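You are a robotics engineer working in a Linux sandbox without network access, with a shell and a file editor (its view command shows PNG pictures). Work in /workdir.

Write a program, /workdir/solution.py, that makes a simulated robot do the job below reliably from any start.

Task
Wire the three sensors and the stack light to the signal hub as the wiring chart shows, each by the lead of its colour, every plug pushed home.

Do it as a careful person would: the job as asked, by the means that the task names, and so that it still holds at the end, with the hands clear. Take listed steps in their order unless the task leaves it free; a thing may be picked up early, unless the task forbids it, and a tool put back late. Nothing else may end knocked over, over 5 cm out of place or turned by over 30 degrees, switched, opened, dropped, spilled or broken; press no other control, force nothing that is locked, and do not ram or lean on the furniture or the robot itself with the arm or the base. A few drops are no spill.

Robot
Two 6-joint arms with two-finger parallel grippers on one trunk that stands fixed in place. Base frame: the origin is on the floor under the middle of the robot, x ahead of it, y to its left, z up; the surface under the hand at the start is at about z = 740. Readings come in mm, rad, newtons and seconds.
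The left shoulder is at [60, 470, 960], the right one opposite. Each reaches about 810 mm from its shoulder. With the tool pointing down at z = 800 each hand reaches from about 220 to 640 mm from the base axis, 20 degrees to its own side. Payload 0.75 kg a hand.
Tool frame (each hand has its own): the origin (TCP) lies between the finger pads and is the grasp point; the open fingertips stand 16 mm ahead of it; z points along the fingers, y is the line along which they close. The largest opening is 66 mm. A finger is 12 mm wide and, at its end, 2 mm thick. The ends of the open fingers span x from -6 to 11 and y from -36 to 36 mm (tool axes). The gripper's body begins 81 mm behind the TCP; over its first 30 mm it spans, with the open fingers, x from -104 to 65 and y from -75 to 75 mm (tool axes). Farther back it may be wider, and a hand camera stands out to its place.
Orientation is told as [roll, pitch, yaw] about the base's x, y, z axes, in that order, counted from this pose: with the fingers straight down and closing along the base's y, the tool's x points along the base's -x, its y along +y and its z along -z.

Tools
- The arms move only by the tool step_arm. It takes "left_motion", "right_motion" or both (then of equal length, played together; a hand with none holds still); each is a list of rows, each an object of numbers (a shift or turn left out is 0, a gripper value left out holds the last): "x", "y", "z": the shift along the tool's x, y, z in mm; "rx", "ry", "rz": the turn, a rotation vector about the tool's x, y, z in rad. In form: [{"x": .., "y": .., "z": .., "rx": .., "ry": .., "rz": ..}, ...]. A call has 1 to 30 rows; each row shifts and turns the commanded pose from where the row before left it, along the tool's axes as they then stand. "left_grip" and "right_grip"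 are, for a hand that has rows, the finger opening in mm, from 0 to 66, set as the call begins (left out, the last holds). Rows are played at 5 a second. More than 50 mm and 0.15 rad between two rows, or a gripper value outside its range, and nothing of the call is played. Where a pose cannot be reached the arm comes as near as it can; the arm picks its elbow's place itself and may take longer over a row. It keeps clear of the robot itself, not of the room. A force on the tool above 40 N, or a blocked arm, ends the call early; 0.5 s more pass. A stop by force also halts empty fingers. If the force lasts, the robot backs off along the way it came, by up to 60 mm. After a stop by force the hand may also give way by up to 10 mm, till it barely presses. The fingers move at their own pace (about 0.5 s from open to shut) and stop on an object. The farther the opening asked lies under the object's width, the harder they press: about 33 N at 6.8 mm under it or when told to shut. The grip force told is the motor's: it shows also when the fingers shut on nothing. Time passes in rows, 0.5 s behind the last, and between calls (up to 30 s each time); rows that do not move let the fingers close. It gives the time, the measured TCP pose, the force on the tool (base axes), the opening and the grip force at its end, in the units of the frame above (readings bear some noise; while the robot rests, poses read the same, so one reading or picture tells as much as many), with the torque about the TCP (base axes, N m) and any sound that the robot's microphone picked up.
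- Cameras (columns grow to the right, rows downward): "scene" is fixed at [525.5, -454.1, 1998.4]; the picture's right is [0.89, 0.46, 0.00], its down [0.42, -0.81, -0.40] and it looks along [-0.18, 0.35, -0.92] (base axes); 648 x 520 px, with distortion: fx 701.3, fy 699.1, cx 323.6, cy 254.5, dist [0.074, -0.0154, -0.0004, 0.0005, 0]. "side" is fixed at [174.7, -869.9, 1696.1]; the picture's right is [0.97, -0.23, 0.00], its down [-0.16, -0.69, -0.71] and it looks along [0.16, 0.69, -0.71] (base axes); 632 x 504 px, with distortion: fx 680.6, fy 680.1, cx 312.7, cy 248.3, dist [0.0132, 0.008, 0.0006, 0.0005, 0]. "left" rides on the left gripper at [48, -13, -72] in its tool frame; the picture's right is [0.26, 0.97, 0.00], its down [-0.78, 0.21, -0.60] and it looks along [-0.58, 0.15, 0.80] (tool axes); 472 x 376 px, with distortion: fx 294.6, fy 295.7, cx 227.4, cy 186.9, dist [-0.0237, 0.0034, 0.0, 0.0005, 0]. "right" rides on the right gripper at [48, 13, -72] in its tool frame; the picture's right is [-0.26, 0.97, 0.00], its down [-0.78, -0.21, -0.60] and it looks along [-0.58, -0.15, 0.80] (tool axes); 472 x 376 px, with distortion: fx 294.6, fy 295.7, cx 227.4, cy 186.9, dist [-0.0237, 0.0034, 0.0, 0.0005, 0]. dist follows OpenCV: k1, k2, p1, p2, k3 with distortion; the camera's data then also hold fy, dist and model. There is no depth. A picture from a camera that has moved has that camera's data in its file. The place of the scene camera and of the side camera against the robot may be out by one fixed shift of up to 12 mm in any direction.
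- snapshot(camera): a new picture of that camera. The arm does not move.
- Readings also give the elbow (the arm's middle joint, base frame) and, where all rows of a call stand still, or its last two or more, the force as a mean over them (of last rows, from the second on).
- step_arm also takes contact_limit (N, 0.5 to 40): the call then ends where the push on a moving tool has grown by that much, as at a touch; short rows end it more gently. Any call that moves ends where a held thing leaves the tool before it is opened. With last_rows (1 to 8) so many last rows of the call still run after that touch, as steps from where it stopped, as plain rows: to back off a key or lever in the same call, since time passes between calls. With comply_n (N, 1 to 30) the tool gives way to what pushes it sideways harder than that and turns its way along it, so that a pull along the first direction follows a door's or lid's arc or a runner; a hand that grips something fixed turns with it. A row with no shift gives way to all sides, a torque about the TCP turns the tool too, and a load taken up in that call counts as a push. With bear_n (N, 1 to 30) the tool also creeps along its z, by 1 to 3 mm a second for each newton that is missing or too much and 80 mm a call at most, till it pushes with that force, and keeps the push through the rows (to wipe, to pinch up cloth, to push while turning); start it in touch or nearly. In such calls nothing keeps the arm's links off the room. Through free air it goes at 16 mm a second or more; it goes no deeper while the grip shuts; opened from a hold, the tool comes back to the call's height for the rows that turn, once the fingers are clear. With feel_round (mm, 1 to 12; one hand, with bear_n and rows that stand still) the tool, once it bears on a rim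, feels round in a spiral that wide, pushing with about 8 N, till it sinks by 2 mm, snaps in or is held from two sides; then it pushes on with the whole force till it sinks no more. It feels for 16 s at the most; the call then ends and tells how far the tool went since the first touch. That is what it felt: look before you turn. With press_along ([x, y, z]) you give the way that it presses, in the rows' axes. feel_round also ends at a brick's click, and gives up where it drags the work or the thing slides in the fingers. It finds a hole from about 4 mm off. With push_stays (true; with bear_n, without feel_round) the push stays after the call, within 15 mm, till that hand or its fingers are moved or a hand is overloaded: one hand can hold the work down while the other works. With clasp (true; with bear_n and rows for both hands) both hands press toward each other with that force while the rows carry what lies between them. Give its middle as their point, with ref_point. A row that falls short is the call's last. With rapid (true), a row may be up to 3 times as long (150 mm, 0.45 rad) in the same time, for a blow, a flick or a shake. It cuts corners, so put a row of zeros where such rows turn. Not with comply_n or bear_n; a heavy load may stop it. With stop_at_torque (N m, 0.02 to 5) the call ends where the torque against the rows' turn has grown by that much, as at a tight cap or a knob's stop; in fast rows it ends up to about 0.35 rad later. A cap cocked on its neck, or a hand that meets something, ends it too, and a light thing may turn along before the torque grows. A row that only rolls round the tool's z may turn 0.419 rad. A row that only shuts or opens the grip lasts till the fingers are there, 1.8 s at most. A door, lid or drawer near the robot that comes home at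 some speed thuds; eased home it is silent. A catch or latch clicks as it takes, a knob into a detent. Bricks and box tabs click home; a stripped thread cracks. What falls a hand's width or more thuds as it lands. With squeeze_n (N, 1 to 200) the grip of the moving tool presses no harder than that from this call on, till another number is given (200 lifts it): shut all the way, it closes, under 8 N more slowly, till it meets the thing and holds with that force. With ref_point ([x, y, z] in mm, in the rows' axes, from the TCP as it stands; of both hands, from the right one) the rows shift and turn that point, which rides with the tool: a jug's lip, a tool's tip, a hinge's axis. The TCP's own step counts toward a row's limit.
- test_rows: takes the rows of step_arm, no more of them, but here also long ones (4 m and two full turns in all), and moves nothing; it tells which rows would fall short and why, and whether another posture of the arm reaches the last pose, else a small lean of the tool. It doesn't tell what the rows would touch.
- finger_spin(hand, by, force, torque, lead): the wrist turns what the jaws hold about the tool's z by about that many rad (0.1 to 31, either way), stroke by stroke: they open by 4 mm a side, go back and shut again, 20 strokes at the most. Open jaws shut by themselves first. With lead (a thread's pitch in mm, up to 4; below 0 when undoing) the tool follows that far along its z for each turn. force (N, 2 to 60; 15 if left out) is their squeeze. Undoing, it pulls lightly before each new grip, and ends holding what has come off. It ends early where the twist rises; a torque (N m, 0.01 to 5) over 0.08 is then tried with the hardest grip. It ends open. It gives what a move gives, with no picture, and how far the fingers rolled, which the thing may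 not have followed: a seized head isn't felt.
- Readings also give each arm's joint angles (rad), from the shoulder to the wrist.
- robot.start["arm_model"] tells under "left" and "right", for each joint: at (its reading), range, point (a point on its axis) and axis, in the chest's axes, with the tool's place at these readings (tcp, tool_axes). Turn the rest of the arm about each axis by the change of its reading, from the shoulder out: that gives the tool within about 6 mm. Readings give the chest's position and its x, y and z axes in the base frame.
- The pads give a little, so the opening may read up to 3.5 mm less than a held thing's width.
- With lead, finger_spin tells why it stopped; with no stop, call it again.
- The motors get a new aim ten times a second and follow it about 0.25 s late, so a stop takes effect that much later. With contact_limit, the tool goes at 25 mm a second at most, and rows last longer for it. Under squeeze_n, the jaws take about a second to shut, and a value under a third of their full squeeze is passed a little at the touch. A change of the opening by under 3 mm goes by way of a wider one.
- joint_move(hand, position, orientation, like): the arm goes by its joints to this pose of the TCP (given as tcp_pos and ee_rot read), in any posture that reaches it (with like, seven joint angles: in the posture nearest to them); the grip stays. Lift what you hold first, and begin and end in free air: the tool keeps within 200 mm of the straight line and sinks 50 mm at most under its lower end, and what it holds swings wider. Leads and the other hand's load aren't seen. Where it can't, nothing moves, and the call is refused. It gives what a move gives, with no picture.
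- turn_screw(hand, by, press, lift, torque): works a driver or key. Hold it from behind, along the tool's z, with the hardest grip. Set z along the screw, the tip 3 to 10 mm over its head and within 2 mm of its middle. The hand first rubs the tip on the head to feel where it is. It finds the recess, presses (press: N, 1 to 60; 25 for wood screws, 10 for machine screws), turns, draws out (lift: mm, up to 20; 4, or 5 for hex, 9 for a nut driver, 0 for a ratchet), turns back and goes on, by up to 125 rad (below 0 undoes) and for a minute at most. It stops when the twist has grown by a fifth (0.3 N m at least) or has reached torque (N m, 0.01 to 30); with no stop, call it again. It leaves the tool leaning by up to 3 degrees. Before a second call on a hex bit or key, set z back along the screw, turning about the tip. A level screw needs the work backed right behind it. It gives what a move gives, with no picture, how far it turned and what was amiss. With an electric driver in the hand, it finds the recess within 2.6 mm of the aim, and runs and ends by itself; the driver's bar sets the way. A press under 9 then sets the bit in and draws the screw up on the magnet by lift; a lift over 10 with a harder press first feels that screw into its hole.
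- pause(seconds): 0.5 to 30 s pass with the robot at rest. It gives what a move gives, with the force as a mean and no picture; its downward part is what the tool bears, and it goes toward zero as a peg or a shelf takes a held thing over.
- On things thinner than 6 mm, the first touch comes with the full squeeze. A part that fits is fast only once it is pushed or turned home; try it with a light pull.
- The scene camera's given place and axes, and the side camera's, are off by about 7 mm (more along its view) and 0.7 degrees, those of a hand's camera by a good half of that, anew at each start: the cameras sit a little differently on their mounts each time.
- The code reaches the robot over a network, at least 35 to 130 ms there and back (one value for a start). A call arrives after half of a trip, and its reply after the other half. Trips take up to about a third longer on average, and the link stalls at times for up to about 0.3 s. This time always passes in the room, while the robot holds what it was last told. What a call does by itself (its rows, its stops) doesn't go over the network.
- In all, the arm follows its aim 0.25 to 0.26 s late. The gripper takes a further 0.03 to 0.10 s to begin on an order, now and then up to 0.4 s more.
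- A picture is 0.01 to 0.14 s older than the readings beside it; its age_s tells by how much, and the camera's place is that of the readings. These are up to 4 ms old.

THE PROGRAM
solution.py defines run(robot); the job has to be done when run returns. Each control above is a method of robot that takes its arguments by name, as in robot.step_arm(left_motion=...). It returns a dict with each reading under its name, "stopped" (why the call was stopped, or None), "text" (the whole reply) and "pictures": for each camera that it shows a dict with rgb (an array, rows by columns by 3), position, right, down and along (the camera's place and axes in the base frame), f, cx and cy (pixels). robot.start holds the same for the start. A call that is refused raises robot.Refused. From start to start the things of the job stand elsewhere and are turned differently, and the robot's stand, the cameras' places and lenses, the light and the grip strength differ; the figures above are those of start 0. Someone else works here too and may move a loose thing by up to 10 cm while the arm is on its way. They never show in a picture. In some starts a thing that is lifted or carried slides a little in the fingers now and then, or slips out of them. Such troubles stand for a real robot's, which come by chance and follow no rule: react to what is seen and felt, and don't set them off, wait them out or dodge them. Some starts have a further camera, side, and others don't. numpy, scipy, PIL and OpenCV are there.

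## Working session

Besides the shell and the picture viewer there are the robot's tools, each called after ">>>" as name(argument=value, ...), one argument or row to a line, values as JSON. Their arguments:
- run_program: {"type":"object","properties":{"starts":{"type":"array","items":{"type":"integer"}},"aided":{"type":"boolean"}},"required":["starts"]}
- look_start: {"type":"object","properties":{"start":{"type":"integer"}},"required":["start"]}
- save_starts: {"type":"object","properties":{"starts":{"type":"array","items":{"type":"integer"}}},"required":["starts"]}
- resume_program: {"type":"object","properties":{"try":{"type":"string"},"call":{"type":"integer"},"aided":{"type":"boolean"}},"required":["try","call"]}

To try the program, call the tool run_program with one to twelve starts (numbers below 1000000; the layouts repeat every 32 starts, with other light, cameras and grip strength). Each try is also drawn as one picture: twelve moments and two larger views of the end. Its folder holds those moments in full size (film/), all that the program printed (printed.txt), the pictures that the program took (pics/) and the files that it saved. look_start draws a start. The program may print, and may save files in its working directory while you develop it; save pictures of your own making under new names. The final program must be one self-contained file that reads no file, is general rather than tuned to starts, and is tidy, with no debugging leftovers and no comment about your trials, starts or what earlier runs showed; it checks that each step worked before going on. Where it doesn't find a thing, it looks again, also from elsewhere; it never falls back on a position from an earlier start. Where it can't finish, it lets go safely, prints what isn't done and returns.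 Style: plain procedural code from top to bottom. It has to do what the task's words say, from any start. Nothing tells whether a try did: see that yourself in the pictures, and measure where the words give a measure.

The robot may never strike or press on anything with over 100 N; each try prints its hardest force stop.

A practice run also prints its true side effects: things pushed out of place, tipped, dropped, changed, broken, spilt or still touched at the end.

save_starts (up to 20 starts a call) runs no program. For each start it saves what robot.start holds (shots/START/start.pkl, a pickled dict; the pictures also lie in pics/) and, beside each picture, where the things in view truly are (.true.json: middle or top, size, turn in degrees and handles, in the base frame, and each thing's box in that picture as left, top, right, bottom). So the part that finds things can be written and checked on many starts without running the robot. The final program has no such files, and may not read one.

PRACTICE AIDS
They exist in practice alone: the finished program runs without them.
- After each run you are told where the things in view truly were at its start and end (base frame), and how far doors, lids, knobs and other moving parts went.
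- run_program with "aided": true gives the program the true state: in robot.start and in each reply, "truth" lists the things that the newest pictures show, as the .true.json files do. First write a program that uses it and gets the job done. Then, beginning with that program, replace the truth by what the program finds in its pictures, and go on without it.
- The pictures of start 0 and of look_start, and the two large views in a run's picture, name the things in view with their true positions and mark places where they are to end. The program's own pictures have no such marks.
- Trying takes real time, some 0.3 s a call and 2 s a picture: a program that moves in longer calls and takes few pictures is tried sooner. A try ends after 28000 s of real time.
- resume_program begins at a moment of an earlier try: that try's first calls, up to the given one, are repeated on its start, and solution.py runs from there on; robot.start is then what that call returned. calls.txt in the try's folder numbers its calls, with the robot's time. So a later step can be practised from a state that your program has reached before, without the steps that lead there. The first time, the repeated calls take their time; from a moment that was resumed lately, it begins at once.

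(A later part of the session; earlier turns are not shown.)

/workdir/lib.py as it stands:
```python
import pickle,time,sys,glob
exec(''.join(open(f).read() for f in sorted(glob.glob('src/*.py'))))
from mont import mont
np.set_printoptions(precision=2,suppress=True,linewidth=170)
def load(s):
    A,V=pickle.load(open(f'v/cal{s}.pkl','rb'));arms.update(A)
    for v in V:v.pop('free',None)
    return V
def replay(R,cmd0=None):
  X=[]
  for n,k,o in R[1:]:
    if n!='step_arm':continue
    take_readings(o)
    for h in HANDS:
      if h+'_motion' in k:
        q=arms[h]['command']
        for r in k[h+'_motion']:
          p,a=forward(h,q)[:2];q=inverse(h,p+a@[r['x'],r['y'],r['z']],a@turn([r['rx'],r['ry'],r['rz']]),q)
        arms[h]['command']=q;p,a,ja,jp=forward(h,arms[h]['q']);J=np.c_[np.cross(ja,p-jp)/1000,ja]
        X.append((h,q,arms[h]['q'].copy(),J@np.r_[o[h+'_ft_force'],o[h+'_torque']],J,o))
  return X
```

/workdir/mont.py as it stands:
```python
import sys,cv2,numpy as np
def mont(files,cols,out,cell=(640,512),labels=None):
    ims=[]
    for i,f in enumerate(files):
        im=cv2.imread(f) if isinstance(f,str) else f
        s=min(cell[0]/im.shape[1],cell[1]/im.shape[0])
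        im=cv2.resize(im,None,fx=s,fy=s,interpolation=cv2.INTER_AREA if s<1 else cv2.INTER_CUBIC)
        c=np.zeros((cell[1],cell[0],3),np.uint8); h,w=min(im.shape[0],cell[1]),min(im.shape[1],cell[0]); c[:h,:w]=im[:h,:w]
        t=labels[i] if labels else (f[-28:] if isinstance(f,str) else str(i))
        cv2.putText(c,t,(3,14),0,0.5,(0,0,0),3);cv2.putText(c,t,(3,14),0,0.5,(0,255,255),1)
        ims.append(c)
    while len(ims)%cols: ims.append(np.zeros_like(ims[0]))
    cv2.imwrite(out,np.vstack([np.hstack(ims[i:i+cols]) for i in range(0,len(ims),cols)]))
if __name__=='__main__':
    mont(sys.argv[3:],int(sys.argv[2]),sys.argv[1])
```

>>> run_program(
  starts=[3008,3041,3074,3107,3140,3173,3206,3239,3272,3305,3338,3371],
  aided=false,
)

```text
start 3008: the program ran to its end; ended at 950 s after 533 calls; force stops 0; side effects: none; picture: runs/021_start3008/film.png
truly, at the start (base frame, mm): yellow lead middle [426.0, 60.0, 743.0]; yellow plug middle [357.0, 77.0, 747.0], turned 76.0 degrees; yellow plug middle [341.0, 15.0, 747.0], turned 76.0 degrees; green lead middle [412.0, 253.0, 743.0]; green plug middle [312.0, 295.0, 747.0], turned 101.0 degrees; green plug middle [324.0, 232.0, 747.0], turned 101.0 degrees; red lead middle [372.0, -246.0, 743.0]; red plug middle [258.0, -254.0, 747.0], turned 110.0 degrees; red plug middle [280.0, -314.0, 747.0], turned 110.0 degrees; blue lead middle [390.0, -77.0, 743.0]; blue plug middle [273.0, -65.0, 747.0], turned 116.0 degrees; blue plug middle [301.0, -122.0, 747.0], turned 116.0 degrees; wiring chart middle [677.0, 7.0, 873.0], turned -81.0 degrees
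truly, at the end (base frame, mm): yellow lead middle [366.0, 127.0, 804.0]; yellow plug middle [439.0, 26.0, 785.0], turned -91.0 degrees; yellow plug middle [439.0, 245.0, 785.0], turned -89.0 degrees; green lead middle [348.0, 146.0, 760.0]; green plug middle [439.0, 75.0, 785.0], turned -89.0 degrees; green plug middle [439.0, 165.0, 785.0], turned -89.0 degrees; red lead middle [369.0, -106.0, 777.0]; red plug middle [439.0, -165.0, 785.0], turned -90.0 degrees; red plug middle [439.0, -75.0, 786.0], turned 88.0 degrees; blue lead middle [349.0, -114.0, 760.0]; blue plug middle [439.0, -244.0, 784.0], turned -91.0 degrees; blue plug middle [439.0, -25.0, 785.0], turned -89.0 degrees; red wiping cloth middle [379.0, 648.0, 756.0], its own corners [[271.0, 686.0, 742.0], [271.0, 614.0, 741.0], [479.0, 564.0, 761.0], [378.0, 723.0, 748.0]], 35% lying open; knurled clamp ring middle [505.0, -540.0, 756.0], turned 90.0 degrees
All four leads are wired as the chart shows, and all eight plugs are home.

start 3041: the program ran to its end; ended at 1137 s after 632 calls; force stops 0; side effects: none; picture: runs/021_start3041/film.png
truly, at the start (base frame, mm): yellow lead middle [448.0, -102.0, 744.0]; yellow plug middle [384.0, 5.0, 747.0], turned 59.0 degrees; yellow plug middle [351.0, -49.0, 747.0], turned 59.0 degrees; green lead middle [488.0, 151.0, 743.0]; green plug middle [420.0, 194.0, 747.0], turned 97.0 degrees; green plug middle [427.0, 131.0, 747.0], turned 97.0 degrees; red lead middle [409.0, -238.0, 743.0]; red plug middle [298.0, -265.0, 747.0], turned 119.0 degrees; red plug middle [329.0, -320.0, 747.0], turned 119.0 degrees; blue lead middle [411.0, -110.0, 743.0]; blue plug middle [296.0, -108.0, 747.0], turned 105.0 degrees;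 blue plug middle [313.0, -170.0, 747.0], turned 105.0 degrees; knurled clamp ring middle [555.0, -640.0, 756.0], turned 90.0 degrees
truly, at the end (base frame, mm): yellow lead middle [387.0, 54.0, 763.0]; yellow plug middle [489.0, -74.0, 785.0], turned -93.0 degrees; yellow plug middle [489.0, 145.0, 785.0], turned -90.0 degrees; green lead middle [426.0, 13.0, 773.0]; green plug middle [489.0, 65.0, 785.0], turned -89.0 degrees; green plug middle [489.0, -25.0, 786.0], turned -91.0 degrees; red lead middle [382.0, -226.0, 761.0]; red plug middle [489.0, -265.0, 785.0], turned -90.0 degrees; red plug middle [489.0, -175.0, 785.0], turned -90.0 degrees; blue lead middle [388.0, -233.0, 766.0]; blue plug middle [489.0, -345.0, 785.0], turned -90.0 degrees; blue plug middle [489.0, -125.0, 785.0], turned -90.0 degrees; red wiping cloth middle [430.0, 548.0, 756.0], its own corners [[322.0, 586.0, 742.0], [322.0, 514.0, 741.0], [529.0, 464.0, 761.0], [428.0, 623.0, 748.0]], 35% lying open
All four leads are wired as the chart shows, and all eight plugs are home.

start 3074: the program ran to its end; ended at 979 s after 549 calls; force stops 0; side effects: none; picture: runs/021_start3074/film.png
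truly, at the start (base frame, mm): yellow lead middle [456.0, 25.0, 743.0]; yellow plug middle [362.0, 58.0, 747.0], turned 78.0 degrees; yellow plug middle [349.0, -5.0, 747.0], turned 78.0 degrees; green lead middle [485.0, 194.0, 743.0]; green plug middle [431.0, 244.0, 747.0], turned 64.0 degrees; green plug middle [404.0, 187.0, 747.0], turned 64.0 degrees; red lead middle [444.0, -258.0, 743.0]; red plug middle [331.0, -240.0, 747.0], turned 123.0 degrees; red plug middle [366.0, -293.0, 747.0], turned 123.0 degrees; blue lead middle [469.0, -129.0, 743.0]; blue plug middle [375.0, -113.0, 747.0], turned 102.0 degrees; blue plug middle [388.0, -176.0, 747.0], turned 102.0 degrees
truly, at the end (base frame, mm): yellow lead middle [395.0, 72.0, 764.0]; yellow plug middle [489.0, -25.0, 785.0], turned -91.0 degrees; yellow plug middle [489.0, 195.0, 785.0], turned -89.0 degrees; green lead middle [411.0, 92.0, 787.0]; green plug middle [489.0, 25.0, 786.0], turned 89.0 degrees; green plug middle [489.0, 115.0, 785.0], turned -90.0 degrees; red lead middle [409.0, -176.0, 777.0]; red plug middle [489.0, -215.0, 785.0], turned -90.0 degrees; red plug middle [489.0, -125.0, 785.0], turned 90.0 degrees; blue lead middle [401.0, -178.0, 759.0]; blue plug middle [489.0, -294.0, 785.0], turned -91.0 degrees; blue plug middle [489.0, -75.0, 785.0], turned -90.0 degrees; red wiping cloth middle [430.0, 598.0, 756.0], its own corners [[322.0, 636.0, 742.0], [322.0, 564.0, 741.0], [529.0, 514.0, 761.0], [428.0, 673.0, 748.0]], 35% lying open
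All four leads are wired as the chart shows, and all eight plugs are home.

start 3107: the program ran to its end; ended at 921 s after 528 calls; force stops 0; side effects: none; picture: runs/021_start3107/film.png
truly, at the start (base frame, mm): yellow lead middle [438.0, 44.0, 743.0]; yellow plug middle [324.0, 31.0, 747.0], turned 113.0 degrees; yellow plug middle [349.0, -28.0, 747.0], turned 113.0 degrees; green lead middle [451.0, 225.0, 743.0]; green plug middle [348.0, 280.0, 747.0], turned 91.0 degrees; green plug middle [349.0, 217.0, 747.0], turned 91.0 degrees; red lead middle [453.0, -279.0, 743.0]; red plug middle [371.0, -216.0, 747.0], turned 65.0 degrees; red plug middle [345.0, -274.0, 747.0], turned 65.0 degrees; blue lead middle [412.0, -96.0, 743.0]; blue plug middle [298.0, -95.0, 747.0], turned 106.0 degrees; blue plug middle [315.0, -157.0, 747.0], turned 106.0 degrees; wiring chart middle [729.0, 27.0, 873.0], turned -92.0 degrees
truly, at the end (base frame, mm): yellow lead middle [392.0, 85.0, 760.0]; yellow plug middle [489.0, -25.0, 785.0], turned -89.0 degrees; yellow plug middle [489.0, 195.0, 785.0], turned -90.0 degrees; green lead middle [414.0, 55.0, 774.0]; green plug middle [489.0, 25.0, 785.0], turned 90.0 degrees; green plug middle [489.0, 114.0, 785.0], turned -88.0 degrees; red lead middle [406.0, -168.0, 781.0]; red plug middle [489.0, -215.0, 785.0], turned -91.0 degrees; red plug middle [489.0, -125.0, 786.0], turned 89.0 degrees; blue lead middle [392.0, -181.0, 759.0]; blue plug middle [489.0, -294.0, 785.0], turned -91.0 degrees; blue plug middle [489.0, -75.0, 785.0], turned -90.0 degrees; red wiping cloth middle [430.0, 598.0, 756.0], its own corners [[322.0, 636.0, 742.0], [322.0, 564.0, 741.0], [529.0, 514.0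, 761.0], [428.0, 673.0, 748.0]], 35% lying open
All four leads are wired as the chart shows, and all eight plugs are home.

start 3140: the program ran to its end; ended at 992 s after 568 calls; force stops 0; side effects: none; picture: runs/021_start3140/film.png
truly, at the start (base frame, mm): yellow lead middle [420.0, 30.0, 744.0]; yellow plug middle [354.0, 123.0, 748.0], turned 52.0 degrees; yellow plug middle [315.0, 73.0, 747.0], turned 51.0 degrees; green lead middle [473.0, 247.0, 743.0]; green plug middle [402.0, 301.0, 747.0], turned 67.0 degrees; green plug middle [378.0, 242.0, 747.0], turned 67.0 degrees; red lead middle [513.0, -338.0, 743.0]; red plug middle [422.0, -269.0, 747.0], turned 69.0 degrees; red plug middle [399.0, -328.0, 747.0], turned 69.0 degrees; blue lead middle [438.0, 39.0, 744.0]; blue plug middle [332.0, -3.0, 748.0], turned 127.0 degrees; blue plug middle [367.0, -43.0, 747.0], turned 121.0 degrees; wiring chart middle [721.0, -115.0, 873.0], turned -92.0 degrees
truly, at the end (base frame, mm): yellow lead middle [414.0, 122.0, 764.0]; yellow plug middle [489.0, 25.0, 786.0], turned 88.0 degrees; yellow plug middle [489.0, 245.0, 785.0], turned -89.0 degrees; green lead middle [416.0, 126.0, 771.0]; green plug middle [489.0, 75.0, 785.0], turned 90.0 degrees; green plug middle [489.0, 165.0, 785.0], turned -90.0 degrees; red lead middle [396.0, -125.0, 768.0]; red plug middle [489.0, -75.0, 786.0], turned -89.0 degrees; red plug middle [489.0, -165.0, 785.0], turned -90.0 degrees; blue lead middle [389.0, -130.0, 762.0]; blue plug middle [489.0, -245.0, 785.0], turned -90.0 degrees; blue plug middle [489.0, -25.0, 785.0], turned -89.0 degrees; red wiping cloth middle [429.0, 648.0, 756.0], its own corners [[321.0, 686.0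, 742.0], [321.0, 614.0, 741.0], [529.0, 564.0, 761.0], [428.0, 723.0, 748.0]], 35% lying open
All four leads are wired as the chart shows, and all eight plugs are home.

start 3173: the program ran to its end; ended at 949 s after 557 calls; force stops 0; side effects: none; picture: runs/021_start3173/film.png
truly, at the start (base frame, mm): yellow lead middle [377.0, 27.0, 743.0]; yellow plug middle [292.0, 42.0, 747.0], turned 109.0 degrees; yellow plug middle [313.0, -19.0, 747.0], turned 109.0 degrees; green lead middle [356.0, 192.0, 743.0]; green plug middle [252.0, 202.0, 747.0], turned 102.0 degrees; green plug middle [265.0, 140.0, 747.0], turned 102.0 degrees; red lead middle [349.0, -270.0, 743.0]; red plug middle [239.0, -254.0, 747.0], turned 121.0 degrees; red plug middle [272.0, -309.0, 747.0], turned 121.0 degrees; blue lead middle [365.0, -126.0, 743.0]; blue plug middle [273.0, -120.0, 747.0], turned 124.0 degrees; blue plug middle [308.0, -173.0, 747.0], turned 124.0 degrees; wiring chart middle [625.0, 62.0, 873.0], turned -82.0 degrees
truly, at the end (base frame, mm): yellow lead middle [318.0, 49.0, 779.0]; yellow plug middle [389.0, 195.0, 784.0], turned -89.0 degrees; yellow plug middle [389.0, -25.0, 785.0], turned 90.0 degrees; green lead middle [290.0, 79.0, 777.0]; green plug middle [389.0, 25.0, 785.0], turned -90.0 degrees; green plug middle [389.0, 115.0, 785.0], turned -90.0 degrees; red lead middle [299.0, -190.0, 775.0]; red plug middle [389.0, -215.0, 785.0], turned -90.0 degrees; red plug middle [389.0, -125.0, 785.0], turned 90.0 degrees; blue lead middle [305.0, -170.0, 769.0]; blue plug middle [389.0, -295.0, 785.0], turned -90.0 degrees; blue plug middle [389.0, -75.0, 785.0], turned -89.0 degrees; red wiping cloth middle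 [330.0, 598.0, 756.0], its own corners [[222.0, 636.0, 742.0], [222.0, 564.0, 741.0], [429.0, 514.0, 761.0], [328.0, 673.0, 748.0]], 35% lying open; knurled clamp ring middle [455.0, -590.0, 756.0], turned 90.0 degrees
All four leads are wired as the chart shows, and all eight plugs are home.

start 3206: the program ran to its end; ended at 1094 s after 603 calls; force stops 0; side effects: none; picture: runs/021_start3206/film.png
truly, at the start (base frame, mm): yellow lead middle [414.0, 50.0, 743.0]; yellow plug middle [328.0, 114.0, 747.0], turned 81.0 degrees; yellow plug middle [318.0, 51.0, 747.0], turned 81.0 degrees; green lead middle [436.0, 202.0, 744.0]; green plug middle [370.0, 235.0, 747.0], turned 73.0 degrees; green plug middle [352.0, 174.0, 747.0], turned 73.0 degrees; red lead middle [362.0, -216.0, 743.0]; red plug middle [248.0, -225.0, 747.0], turned 110.0 degrees; red plug middle [270.0, -285.0, 747.0], turned 110.0 degrees; blue lead middle [432.0, -111.0, 750.0]; blue plug middle [360.0, -58.0, 747.0], turned 99.0 degrees; blue plug middle [370.0, -121.0, 747.0], turned 99.0 degrees; wiring chart middle [741.0, -32.0, 873.0], turned -87.0 degrees; knurled clamp ring middle [505.0, -590.0, 756.0], turned 90.0 degrees
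truly, at the end (base frame, mm): yellow lead middle [361.0, 84.0, 764.0]; yellow plug middle [439.0, -25.0, 785.0], turned -90.0 degrees; yellow plug middle [439.0, 195.0, 785.0], turned -90.0 degrees; green lead middle [366.0, 73.0, 778.0]; green plug middle [439.0, 25.0, 785.0], turned 90.0 degrees; green plug middle [439.0, 115.0, 785.0], turned -90.0 degrees; red lead middle [361.0, -174.0, 777.0]; red plug middle [439.0, -215.0, 785.0], turned -91.0 degrees; red plug middle [439.0, -126.0, 786.0], turned -89.0 degrees; blue lead middle [394.0, -167.0, 788.0]; blue plug middle [439.0, -294.0, 785.0], turned -92.0 degrees; blue plug middle [439.0, -75.0, 785.0], turned -90.0 degrees; red wiping cloth middle [380.0, 598.0, 756.0], its own corners [[272.0, 636.0, 742.0], [272.0, 564.0, 741.0], [479.0, 514.0, 761.0], [378.0, 673.0, 748.0]], 35% lying open; knurled clamp ring middle [505.0, -590.0, 756.0], turned 90.0 degrees
All four leads are wired as the chart shows, and all eight plugs are home.

start 3239: the program ran to its end; ended at 932 s after 548 calls; force stops 0; side effects: none; picture: runs/021_start3239/film.png
truly, at the start (base frame, mm): yellow lead middle [408.0, 134.0, 743.0]; yellow plug middle [334.0, 186.0, 747.0], turned 60.0 degrees; yellow plug middle [301.0, 131.0, 747.0], turned 60.0 degrees; green lead middle [398.0, 334.0, 743.0]; green plug middle [297.0, 394.0, 747.0], turned 82.0 degrees; green plug middle [288.0, 330.0, 747.0], turned 82.0 degrees; red lead middle [370.0, -272.0, 743.0]; red plug middle [294.0, -187.0, 747.0], turned 58.0 degrees; red plug middle [260.0, -241.0, 747.0], turned 58.0 degrees; blue lead middle [387.0, -26.0, 743.0]; blue plug middle [279.0, 11.0, 747.0], turned 87.0 degrees; blue plug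 middle [276.0, -53.0, 747.0], turned 87.0 degrees; wiring chart middle [695.0, 152.0, 873.0], turned -83.0 degrees
truly, at the end (base frame, mm): yellow lead middle [348.0, 175.0, 759.0]; yellow plug middle [439.0, 75.0, 785.0], turned -91.0 degrees; yellow plug middle [439.0, 295.0, 785.0], turned -90.0 degrees; green lead middle [353.0, 178.0, 778.0]; green plug middle [439.0, 125.0, 786.0], turned 90.0 degrees; green plug middle [439.0, 215.0, 785.0], turned -90.0 degrees; red lead middle [332.0, -76.0, 761.0]; red plug middle [439.0, -115.0, 785.0], turned -90.0 degrees; red plug middle [439.0, -25.0, 786.0], turned -89.0 degrees; blue lead middle [338.0, -82.0, 765.0]; blue plug middle [439.0, -195.0, 785.0], turned -91.0 degrees; blue plug middle [439.0, 25.0, 785.0], turned -89.0 degrees; knurled clamp ring middle [505.0, -490.0, 756.0], turned 90.0 degrees; red wiping cloth middle [380.0, 698.0, 756.0], its own corners [[272.0, 736.0, 742.0], [272.0, 664.0, 741.0], [479.0, 614.0, 761.0], [378.0, 773.0, 748.0]], 35% lying open
All four leads are wired as the chart shows, and all eight plugs are home.

start 3272: the program ran to its end; ended at 1190 s after 685 calls; force stops 0; side effects: none; picture: runs/021_start3272/film.png
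truly, at the start (base frame, mm): yellow lead middle [353.0, 120.0, 743.0]; yellow plug middle [245.0, 161.0, 747.0], turned 118.0 degrees; yellow plug middle [275.0, 104.0, 747.0], turned 118.0 degrees; green lead middle [348.0, 254.0, 743.0]; green plug middle [277.0, 325.0, 747.0], turned 54.0 degrees; green plug middle [240.0, 273.0, 747.0], turned 54.0 degrees; red lead middle [384.0, -253.0, 743.0]; red plug middle [330.0, -223.0, 747.0], turned 66.0 degrees; red plug middle [305.0, -282.0, 747.0], turned 66.0 degrees; blue lead middle [367.0, -90.0, 743.0]; blue plug middle [303.0, -72.0, 747.0], turned 63.0 degrees; blue plug middle [274.0, -129.0, 747.0], turned 63.0 degrees; wiring chart middle [658.0, -64.0, 873.0], turned -72.0 degrees
truly, at the end (base frame, mm): yellow lead middle [293.0, 157.0, 765.0]; yellow plug middle [389.0, 25.0, 785.0], turned -91.0 degrees; yellow plug middle [389.0, 245.0, 785.0], turned -90.0 degrees; green lead middle [312.0, 113.0, 780.0]; green plug middle [389.0, 75.0, 785.0], turned 90.0 degrees; green plug middle [389.0, 165.0, 785.0], turned -90.0 degrees; red lead middle [341.0, -146.0, 788.0]; red plug middle [389.0, -75.0, 785.0], turned -90.0 degrees; red plug middle [389.0, -165.0, 785.0], turned -91.0 degrees; blue lead middle [322.0, -127.0, 783.0]; blue plug middle [389.0, -244.0, 785.0], turned -91.0 degrees; blue plug middle [389.0, -25.0, 785.0], turned -90.0 degrees; red wiping cloth middle [330.0, 648.0, 756.0], its own corners [[222.0, 686.0, 742.0], [222.0, 614.0, 741.0], [429.0, 564.0, 761.0], [328.0, 723.0, 748.0]], 35% lying open; knurled clamp ring middle [455.0, -540.0, 756.0], turned 90.0 degrees
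All four leads are wired as the chart shows, and all eight plugs are home.

start 3305: the program ran to its end; ended at 1059 s after 592 calls; force stops 0; side effects: none; picture: runs/021_start3305/film.png
truly, at the start (base frame, mm): yellow lead middle [383.0, 117.0, 743.0]; yellow plug middle [274.0, 83.0, 747.0], turned 123.0 degrees; yellow plug middle [309.0, 29.0, 747.0], turned 123.0 degrees; green lead middle [398.0, 198.0, 746.0]; green plug middle [311.0, 256.0, 747.0], turned 67.0 degrees; green plug middle [286.0, 198.0, 747.0], turned 67.0 degrees; red lead middle [441.0, -295.0, 743.0]; red plug middle [379.0, -268.0, 747.0], turned 86.0 degrees; red plug middle [375.0, -332.0, 747.0], turned 86.0 degrees; blue lead middle [395.0, -122.0, 743.0]; blue plug middle [297.0, -71.0, 747.0], turned 80.0 degrees; blue plug middle [287.0, -134.0, 747.0], turned 80.0 degrees; wiring chart middle [735.0, -44.0, 873.0], turned -98.0 degrees
truly, at the end (base frame, mm): yellow lead middle [341.0, 84.0, 765.0]; yellow plug middle [439.0, -25.0, 785.0], turned -91.0 degrees; yellow plug middle [439.0, 195.0, 785.0], turned -89.0 degrees; green lead middle [348.0, 64.0, 779.0]; green plug middle [439.0, 25.0, 785.0], turned 90.0 degrees; green plug middle [439.0, 115.0, 785.0], turned -90.0 degrees; red lead middle [368.0, -167.0, 777.0]; red plug middle [439.0, -215.0, 785.0], turned 90.0 degrees; red plug middle [439.0, -125.0, 785.0], turned 90.0 degrees; blue lead middle [343.0, -182.0, 763.0]; blue plug middle [439.0, -294.0, 785.0], turned -91.0 degrees; blue plug middle [439.0, -75.0, 785.0], turned -90.0 degrees; red wiping cloth middle [380.0, 598.0, 756.0], its own corners [[272.0, 636.0, 742.0], [272.0, 564.0, 741.0], [479.0, 514.0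, 761.0], [378.0, 673.0, 748.0]], 35% lying open; knurled clamp ring middle [505.0, -590.0, 756.0], turned 90.0 degrees
All four leads are wired as the chart shows, and all eight plugs are home.

start 3338: the program ran to its end; ended at 959 s after 555 calls; force stops 0; side effects: none; picture: runs/021_start3338/film.png
truly, at the start (base frame, mm): yellow lead middle [472.0, 25.0, 755.0]; yellow plug middle [381.0, 25.0, 747.0], turned 128.0 degrees; yellow plug middle [414.0, -26.0, 747.0], turned 124.0 degrees; green lead middle [486.0, 196.0, 743.0]; green plug middle [415.0, 209.0, 747.0], turned 117.0 degrees; green plug middle [444.0, 152.0, 747.0], turned 117.0 degrees; red lead middle [395.0, -325.0, 743.0]; red plug middle [291.0, -276.0, 747.0], turned 81.0 degrees; red plug middle [281.0, -339.0, 747.0], turned 81.0 degrees; blue lead middle [412.0, -1.0, 743.0]; blue plug middle [305.0, -42.0, 747.0], turned 128.0 degrees; blue plug middle [344.0, -93.0, 747.0], turned 127.0 degrees
truly, at the end (base frame, mm): yellow lead middle [419.0, 46.0, 784.0]; yellow plug middle [489.0, 195.0, 785.0], turned -89.0 degrees; yellow plug middle [489.0, -25.0, 785.0], turned 90.0 degrees; green lead middle [448.0, 53.0, 766.0]; green plug middle [489.0, 114.0, 785.0], turned -89.0 degrees; green plug middle [489.0, 25.0, 785.0], turned -90.0 degrees; red lead middle [409.0, -166.0, 776.0]; red plug middle [489.0, -215.0, 785.0], turned -90.0 degrees; red plug middle [489.0, -125.0, 785.0], turned -90.0 degrees; blue lead middle [422.0, -159.0, 780.0]; blue plug middle [489.0, -294.0, 785.0], turned -91.0 degrees; blue plug middle [489.0, -75.0, 785.0], turned -90.0 degrees; red wiping cloth middle [430.0, 598.0, 756.0], its own corners [[322.0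, 636.0, 742.0], [322.0, 564.0, 741.0], [529.0, 514.0, 761.0], [428.0, 673.0, 748.0]], 35% lying open
All four leads are wired as the chart shows, and all eight plugs are home.

start 3371: the program ran to its end; ended at 1059 s after 588 calls; force stops 0; side effects: none; picture: runs/021_start3371/film.png
truly, at the start (base frame, mm): yellow lead middle [424.0, 29.0, 743.0]; yellow plug middle [338.0, 28.0, 747.0], turned 127.0 degrees; yellow plug middle [376.0, -22.0, 747.0], turned 127.0 degrees; green lead middle [432.0, 180.0, 744.0]; green plug middle [390.0, 205.0, 747.0], turned 54.0 degrees; green plug middle [353.0, 153.0, 747.0], turned 54.0 degrees; red lead middle [356.0, -324.0, 743.0]; red plug middle [258.0, -266.0, 747.0], turned 75.0 degrees; red plug middle [241.0, -327.0, 747.0], turned 75.0 degrees; blue lead middle [379.0, -185.0, 743.0]; blue plug middle [301.0, -102.0, 747.0], turned 59.0 degrees; blue plug middle [268.0, -156.0, 747.0], turned 59.0 degrees; wiring chart middle [654.0, -188.0, 873.0], turned -89.0 degrees
truly, at the end (base frame, mm): yellow lead middle [389.0, 42.0, 771.0]; yellow plug middle [439.0, 195.0, 784.0], turned -89.0 degrees; yellow plug middle [439.0, -25.0, 785.0], turned 90.0 degrees; green lead middle [386.0, 83.0, 772.0]; green plug middle [439.0, 25.0, 785.0], turned 90.0 degrees; green plug middle [439.0, 115.0, 785.0], turned -90.0 degrees; red lead middle [331.0, -183.0, 767.0]; red plug middle [439.0, -215.0, 785.0], turned -90.0 degrees; red plug middle [439.0, -125.0, 785.0], turned 85.0 degrees; blue lead middle [340.0, -183.0, 758.0]; blue plug middle [439.0, -294.0, 785.0], turned -91.0 degrees; blue plug middle [439.0, -75.0, 785.0], turned -90.0 degrees; red wiping cloth middle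 [380.0, 598.0, 756.0], its own corners [[272.0, 636.0, 742.0], [272.0, 564.0, 741.0], [479.0, 514.0, 761.0], [378.0, 673.0, 748.0]], 35% lying open; knurled clamp ring middle [505.0, -590.0, 756.0], turned 90.0 degrees
All four leads are wired as the chart shows, and all eight plugs are home.
```

View /workdir/runs/021_start3272/film.png

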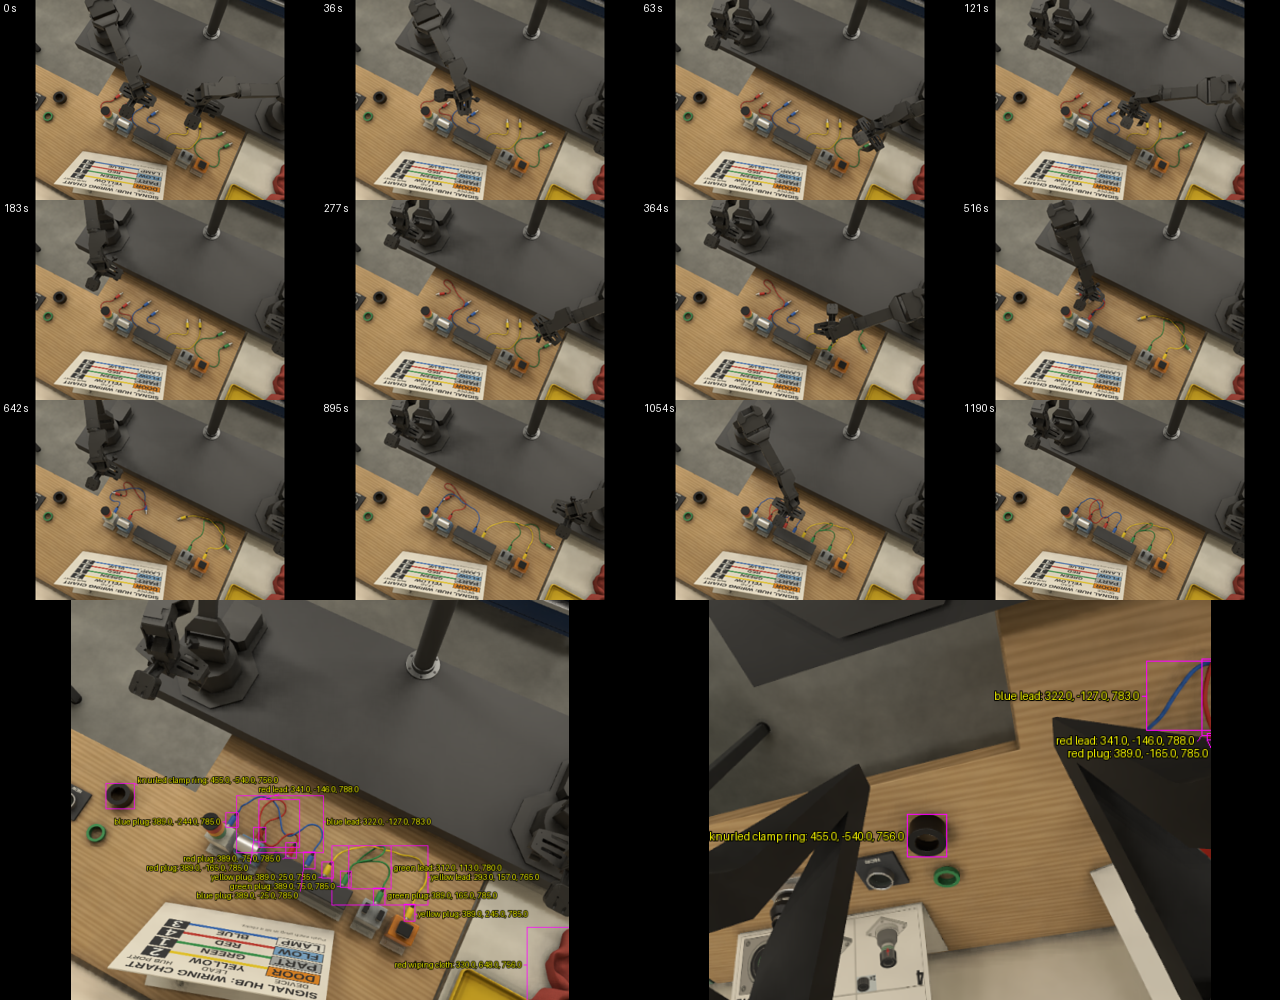

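```bash
cd /workdir && cat src/[0-8]*.py | cmp - solution.py && echo same; grep -n "open(\|pickle\|truth\|print(\|^import\|^from" solution.py; grep -n -i "trial\|run 0\|start [0-9]\|debug\|todo" solution.py; ls runs/021_start3272 runs/021_start3272/film; head -5 runs/021_start3272/calls.txt; grep -il "thud\|left the tool\|leaves\|slip" runs/021_*/calls.txt; python3 -c "
from PIL import Image;print(Image.open('runs/021_start3272/film.png').size)"
```

```text
same
6:from itertools import permutations, product
8:import cv2
9:import numpy as np
10:from scipy import ndimage, sparse
11:from scipy.optimize import least_squares
12:from scipy.sparse.linalg import spsolve
13:from scipy.spatial.transform import Rotation
1359:        print("Nothing is wired: the sockets or the wiring chart could not be made out.")
1365:        print(f"Not done: the {colour} lead is not home in socket {socket + 1} from the left.")
1367:        print("All four leads are wired as the chart shows, and all eight plugs are home.")
runs/021_start3272:
calls.txt
film
film.png
pics
printed.txt
solution.py

runs/021_start3272/film:
00_0s.png
01_36s.png
02_63s.png
03_121s.png
04_183s.png
05_277s.png
06_364s.png
07_516s.png
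08_642s.png
09_895s.png
10_1054s.png
11_1190s.png
1 3.0 s step_arm
2 5.0 s step_arm
3 5.1 s snapshot
4 7.1 s step_arm
5 7.1 s snapshot
(1280, 1000)
```

```bash
cd /workdir && ls runs/021_start3272/pics | head -6; ls runs/021_start3272/pics | wc -l; cat runs/021_start3272/pics/$(ls runs/021_start3272/pics | grep json | sed -n 60p); echo; sed -n 100,112p runs/021_start3272/calls.txt; grep -n "def mont" -A14 lib.py
```

```text
000_left.json
000_left.png
000_right.json
000_right.png
000_scene.json
000_scene.png
416
{"position": [131.2, 42.5, 1061.2], "right": [-0.272, 0.9623, 0.0001], "down": [0.8565, 0.242, 0.4559], "along": [0.4387, 0.1241, -0.89], "f": 294.6, "cx": 227.4, "cy": 186.9, "fy": 295.7, "dist": [-0.0237, 0.0034, 0.0, 0.0005, 0], "model": "radial", "age_s": 0.042}
100 183.2 s step_arm
101 183.3 s snapshot
102 190.7 s step_arm
103 190.8 s snapshot
104 193.0 s step_arm
105 193.1 s snapshot
106 194.8 s step_arm
107 195.9 s step_arm
108 197.7 s step_arm
109 199.3 s step_arm
110 199.4 s snapshot
111 214.9 s step_arm
112 221.5 s step_arm
```

```bash
cd /workdir && cat > t18.py <<'E'
import glob,json,sys,re
for r in sorted(glob.glob(f'runs/{sys.argv[1]}*')):
    calls=[l.split() for l in open(r+'/calls.txt')]
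    pics=sorted(f for f in glob.glob(r+'/pics/*.json') if not f.split('/')[-1].startswith('000'))
    out=[];n=0;k=0
    for c in calls:
        if c[-1]=='snapshot':
            p=json.load(open(pics[k]));name=pics[k].split('/')[-1];k+=1
            out.append((int(c[0]),name[:3],name[4],p['position'][2],n));n=0
        else:n+=1
    s='';prev=None
    for c,name,h,z,n in out:
        if c<88:continue
        if z>1000:
            if prev!='H':s+=f' |{name}{h}'
            s+='.';prev='H'
        else: s+=f' {n}';prev='m'
    print(r[-4:],len(calls),s,'\n')
E
python3 t18.py 021 | cut -c1-620
```

```text
3008 533  1 |110r...... 2 1 3 4 2 |157l...... 1 1 3 4 2 |200l...... 2 1 4 4 2 |246r...... 2 1 3 4 2 |290r...... 1 1 4 1 2 |330l...... 1 1 3 1 2 |367l...... 1 1 4 1 2 |405r...... 1 1 4 2 2 14 1 10 1 11 1 11 1 10 1 10 1 10 1 10 1 |556l............ 

3041 632  1 |111r...... 2 1 3 4 2 |159l... 1 |168l.. 1 1 4 |190l... 1 |198l.. 1 1 4 3 2 |232l... 1 |241l.. 2 1 3 |263l... 1 |271l.. 1 1 4 3 2 |304r...... 2 1 4 4 2 |347r...... 1 1 3 1 2 |384l... 1 |392l.. 1 1 8 2 |425l... 1 |433l.. 1 1 4 1 2 |465l... 1 |474l.. 2 1 4 2 2 6 2 |516r...... 1 1 3 1 2 12 1 10 1 9 1 10 1 11 1 10 1 10 1 10 1 |658l... 1 |667l........ 

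3074 549  1 |111r...... 2 1 3 4 2 |158l...... 2 1 3 4 2 |202l...... 2 1 3 4 2 |247r...... 2 1 3 4 2 6 2 |300r............ 1 1 4 1 2 |353l...... 1 1 4 1 2 |393l...... 1 1 3 1 2 |431r...... 1 1 4 2 2 12 1 10 1 10 1 8 1 9 1 11 1 9 1 10 1 |573l............ 

3107 528  1 |111r...... 1 1 4 4 2 |157l...... 1 1 4 4 2 |201l...... 1 1 4 4 2 |246r...... 2 1 3 4 2 |292r...... 1 1 4 2 2 |333l...... 1 1 3 1 2 |371l...... 1 1 4 1 2 |411r...... 1 1 3 1 2 12 1 10 1 8 1 10 1 11 1 8 1 8 1 9 1 |551l............ 

3140 568  1 |111r...... 1 1 4 4 2 6 2 |168l...... 2 1 4 4 2 |214l...... 2 1 3 4 2 |259r...... 1 1 3 3 2 |299r...... 1 1 4 1 2 |338l...... 2 1 3 |366l...... 1 1 4 1 2 |405l...... 1 1 3 1 2 |444r...... 1 1 3 2 2 13 1 9 1 11 1 8 1 11 1 11 1 11 1 11 1 |592l............ 

3173 557  1 |110r...... 2 1 3 4 2 |157l...... 1 1 3 4 2 |201l...... 1 1 3 4 2 |245r...... 2 1 3 4 2 |289r...... 1 1 3 1 2 |329l...... 1 1 3 1 2 |367l...... 1 1 3 |391l...... 1 1 4 1 2 |430r...... 1 1 3 2 2 13 1 11 1 9 1 10 1 11 1 10 1 11 1 11 1 |581l............ 

3206 603  1 |110r...... 2 1 3 4 2 |156l...... 2 1 4 4 2 |201l...... 2 1 3 4 2 6 2 |256r...... 1 1 3 4 2 6 2 |310r...... 1 1 4 2 2 |350l...... 1 1 3 1 2 |387l...... 1 1 4 |412l...... 1 1 4 1 2 |452r...... 1 1 4 |477r...... 1 1 4 2 2 14 1 11 1 11 1 10 1 11 1 9 1 10 1 11 1 |628l............ 

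3239 548  1 |111r...... 1 1 3 4 2 |156l...... 2 1 4 4 2 |202l...... 2 1 3 4 2 |247r...... 1 1 4 4 2 |291r...... 1 1 3 1 2 |330l...... 1 1 4 2 2 6 2 |380l...... 1 1 4 2 2 |422r...... 1 1 4 1 2 13 1 10 1 11 1 11 1 11 1 9 1 11 1 10 1 |572l............ 

3272 685  1 |110r...... 1 1 4 4 2 |156l...... 2 1 3 4 2 |201l...... 1 1 3 4 2 |244r...... 1 1 3 4 2 6 |285r...... 1 1 4 3 2 |326r...... 1 1 4 |351r...... 1 1 3 |375r...... 1 1 9 2 6 2 |427r...... 1 1 3 1 2 |466l...... 1 1 3 1 2 6 2 6 2 |524l...... 1 1 4 2 2 |565r...... 1 1 3 1 2 12 1 10 1 10 1 9 1 11 1 11 1 10 1 11 1 |711l............ 

3305 592  1 |110r...... 1 1 4 |141r...... 1 1 3 3 2 |184l...... 2 1 3 4 2 |228l...... 1 1 4 4 2 6 2 |282r...... 1 1 3 4 2 |324r...... 1 1 3 2 2 |364l...... 1 1 4 1 2 |402l...... 1 1 4 1 |430l...... 1 1 4 1 2 |469r...... 1 1 4 2 2 12 1 11 1 9 1 10 1 11 1 10 1 11 1 10 1 |615l............ 

3338 555  1 |110r...... 1 1 4 4 2 |156l...... 1 1 4 4 2 |201l...... 1 1 3 4 2 |245r...... 2 1 3 5 2 |289r............ 1 1 3 2 2 6 2 |351l...... 1 1 4 2 2 |391l...... 2 1 3 3 2 |433r...... 1 1 3 2 2 12 1 9 1 11 1 10 1 12 1 10 1 10 1 9 1 |578l............ 

3371 588  1 |111r...... 1 1 3 4 2 |156l...... 2 1 3 4 2 |200l...... 1 1 3 4 2 |244r...... 1 1 3 4 2 |287r............ 1 1 3 2 2 |339l...... 1 1 3 2 2 |378l...... 2 1 3 3 2 |420r...... 1 1 9 2 |462r...... 1 1 4 1 2 15 1 10 1 10 1 10 1 11 1 11 1 10 1 10 1 |613l............ 
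```

```bash
cd /workdir && python3 - <<'E'
import glob,cv2,numpy as np
ev=[(3041,190),(3041,263),(3140,366),(3173,391),(3206,412),(3206,477),(3272,285),(3272,351),(3272,375),(3305,141),(3305,430),(3371,462)]
ims=[]
for s,n in ev:
    f=[f for f in sorted(glob.glob(f'runs/021_start{s}/pics/*.png')) if int(f.split('/')[-1][:3])<n][-1]
    im=cv2.resize(cv2.imread(f),(400,319));cv2.putText(im,f'{s} {f.split("/")[-1][:-4]}',(4,16),0,0.55,(255,0,255),2);ims.append(im)
cv2.imwrite('v/last12.png',np.vstack([np.hstack(ims[i:i+4]) for i in (0,4,8)]))
E
```

```text
(no output)
```

View /workdir/v/last12.png

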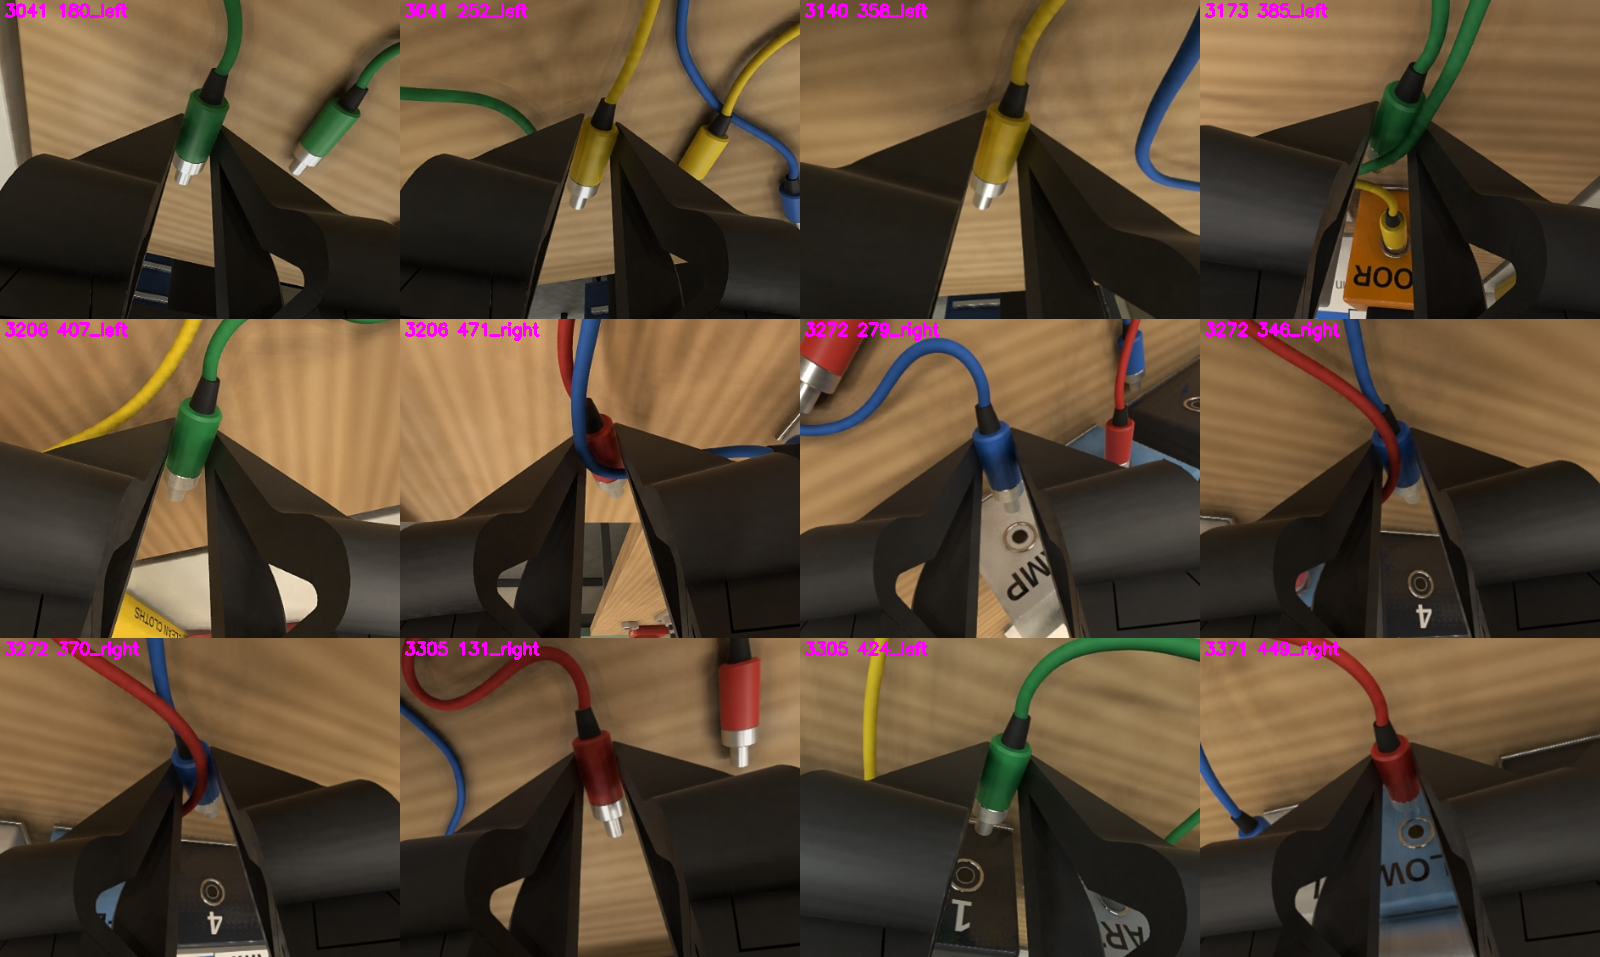

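```bash
cd /workdir && python3 - <<'E'
import glob,cv2,numpy as np
rows=[]
for s,n in [(3272,285),(3305,430)]:
    fs=[f for f in sorted(glob.glob(f'runs/021_start{s}/pics/*.png')) if int(f.split('/')[-1][:3])<n][-4:]
    ims=[]
    for f in fs:
        im=cv2.resize(cv2.imread(f)[60:330,100:400],(400,360));cv2.putText(im,f'{s} {f.split("/")[-1][:-4]}',(4,16),0,0.55,(255,0,255),2);ims.append(im)
    rows.append(np.hstack(ims))
cv2.imwrite('v/slips.png',np.vstack(rows))
E
cmp runs/021_start3371/solution.py solution.py && echo "solution.py is the tested file"
```

```text
solution.py is the tested file
```

View /workdir/v/slips.png

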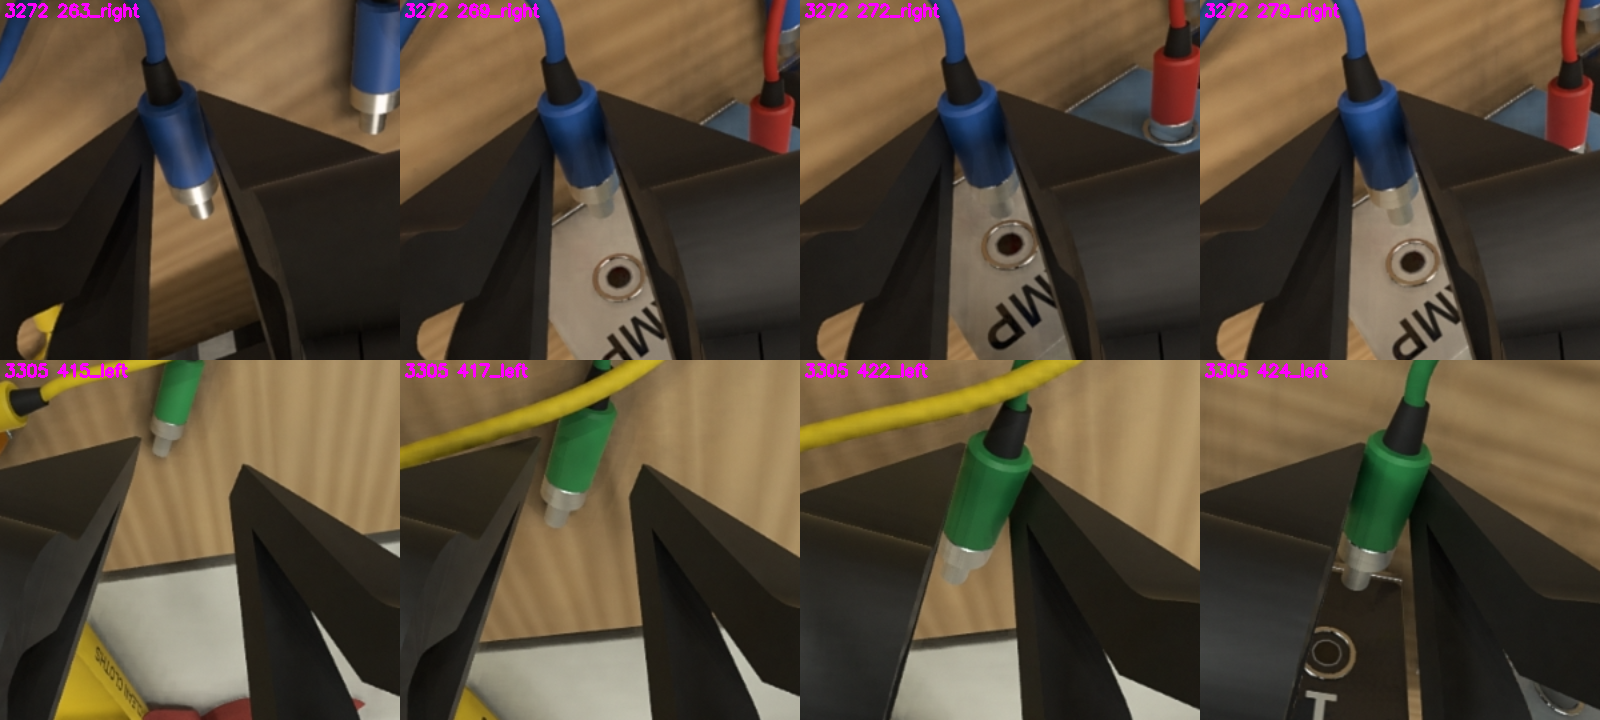

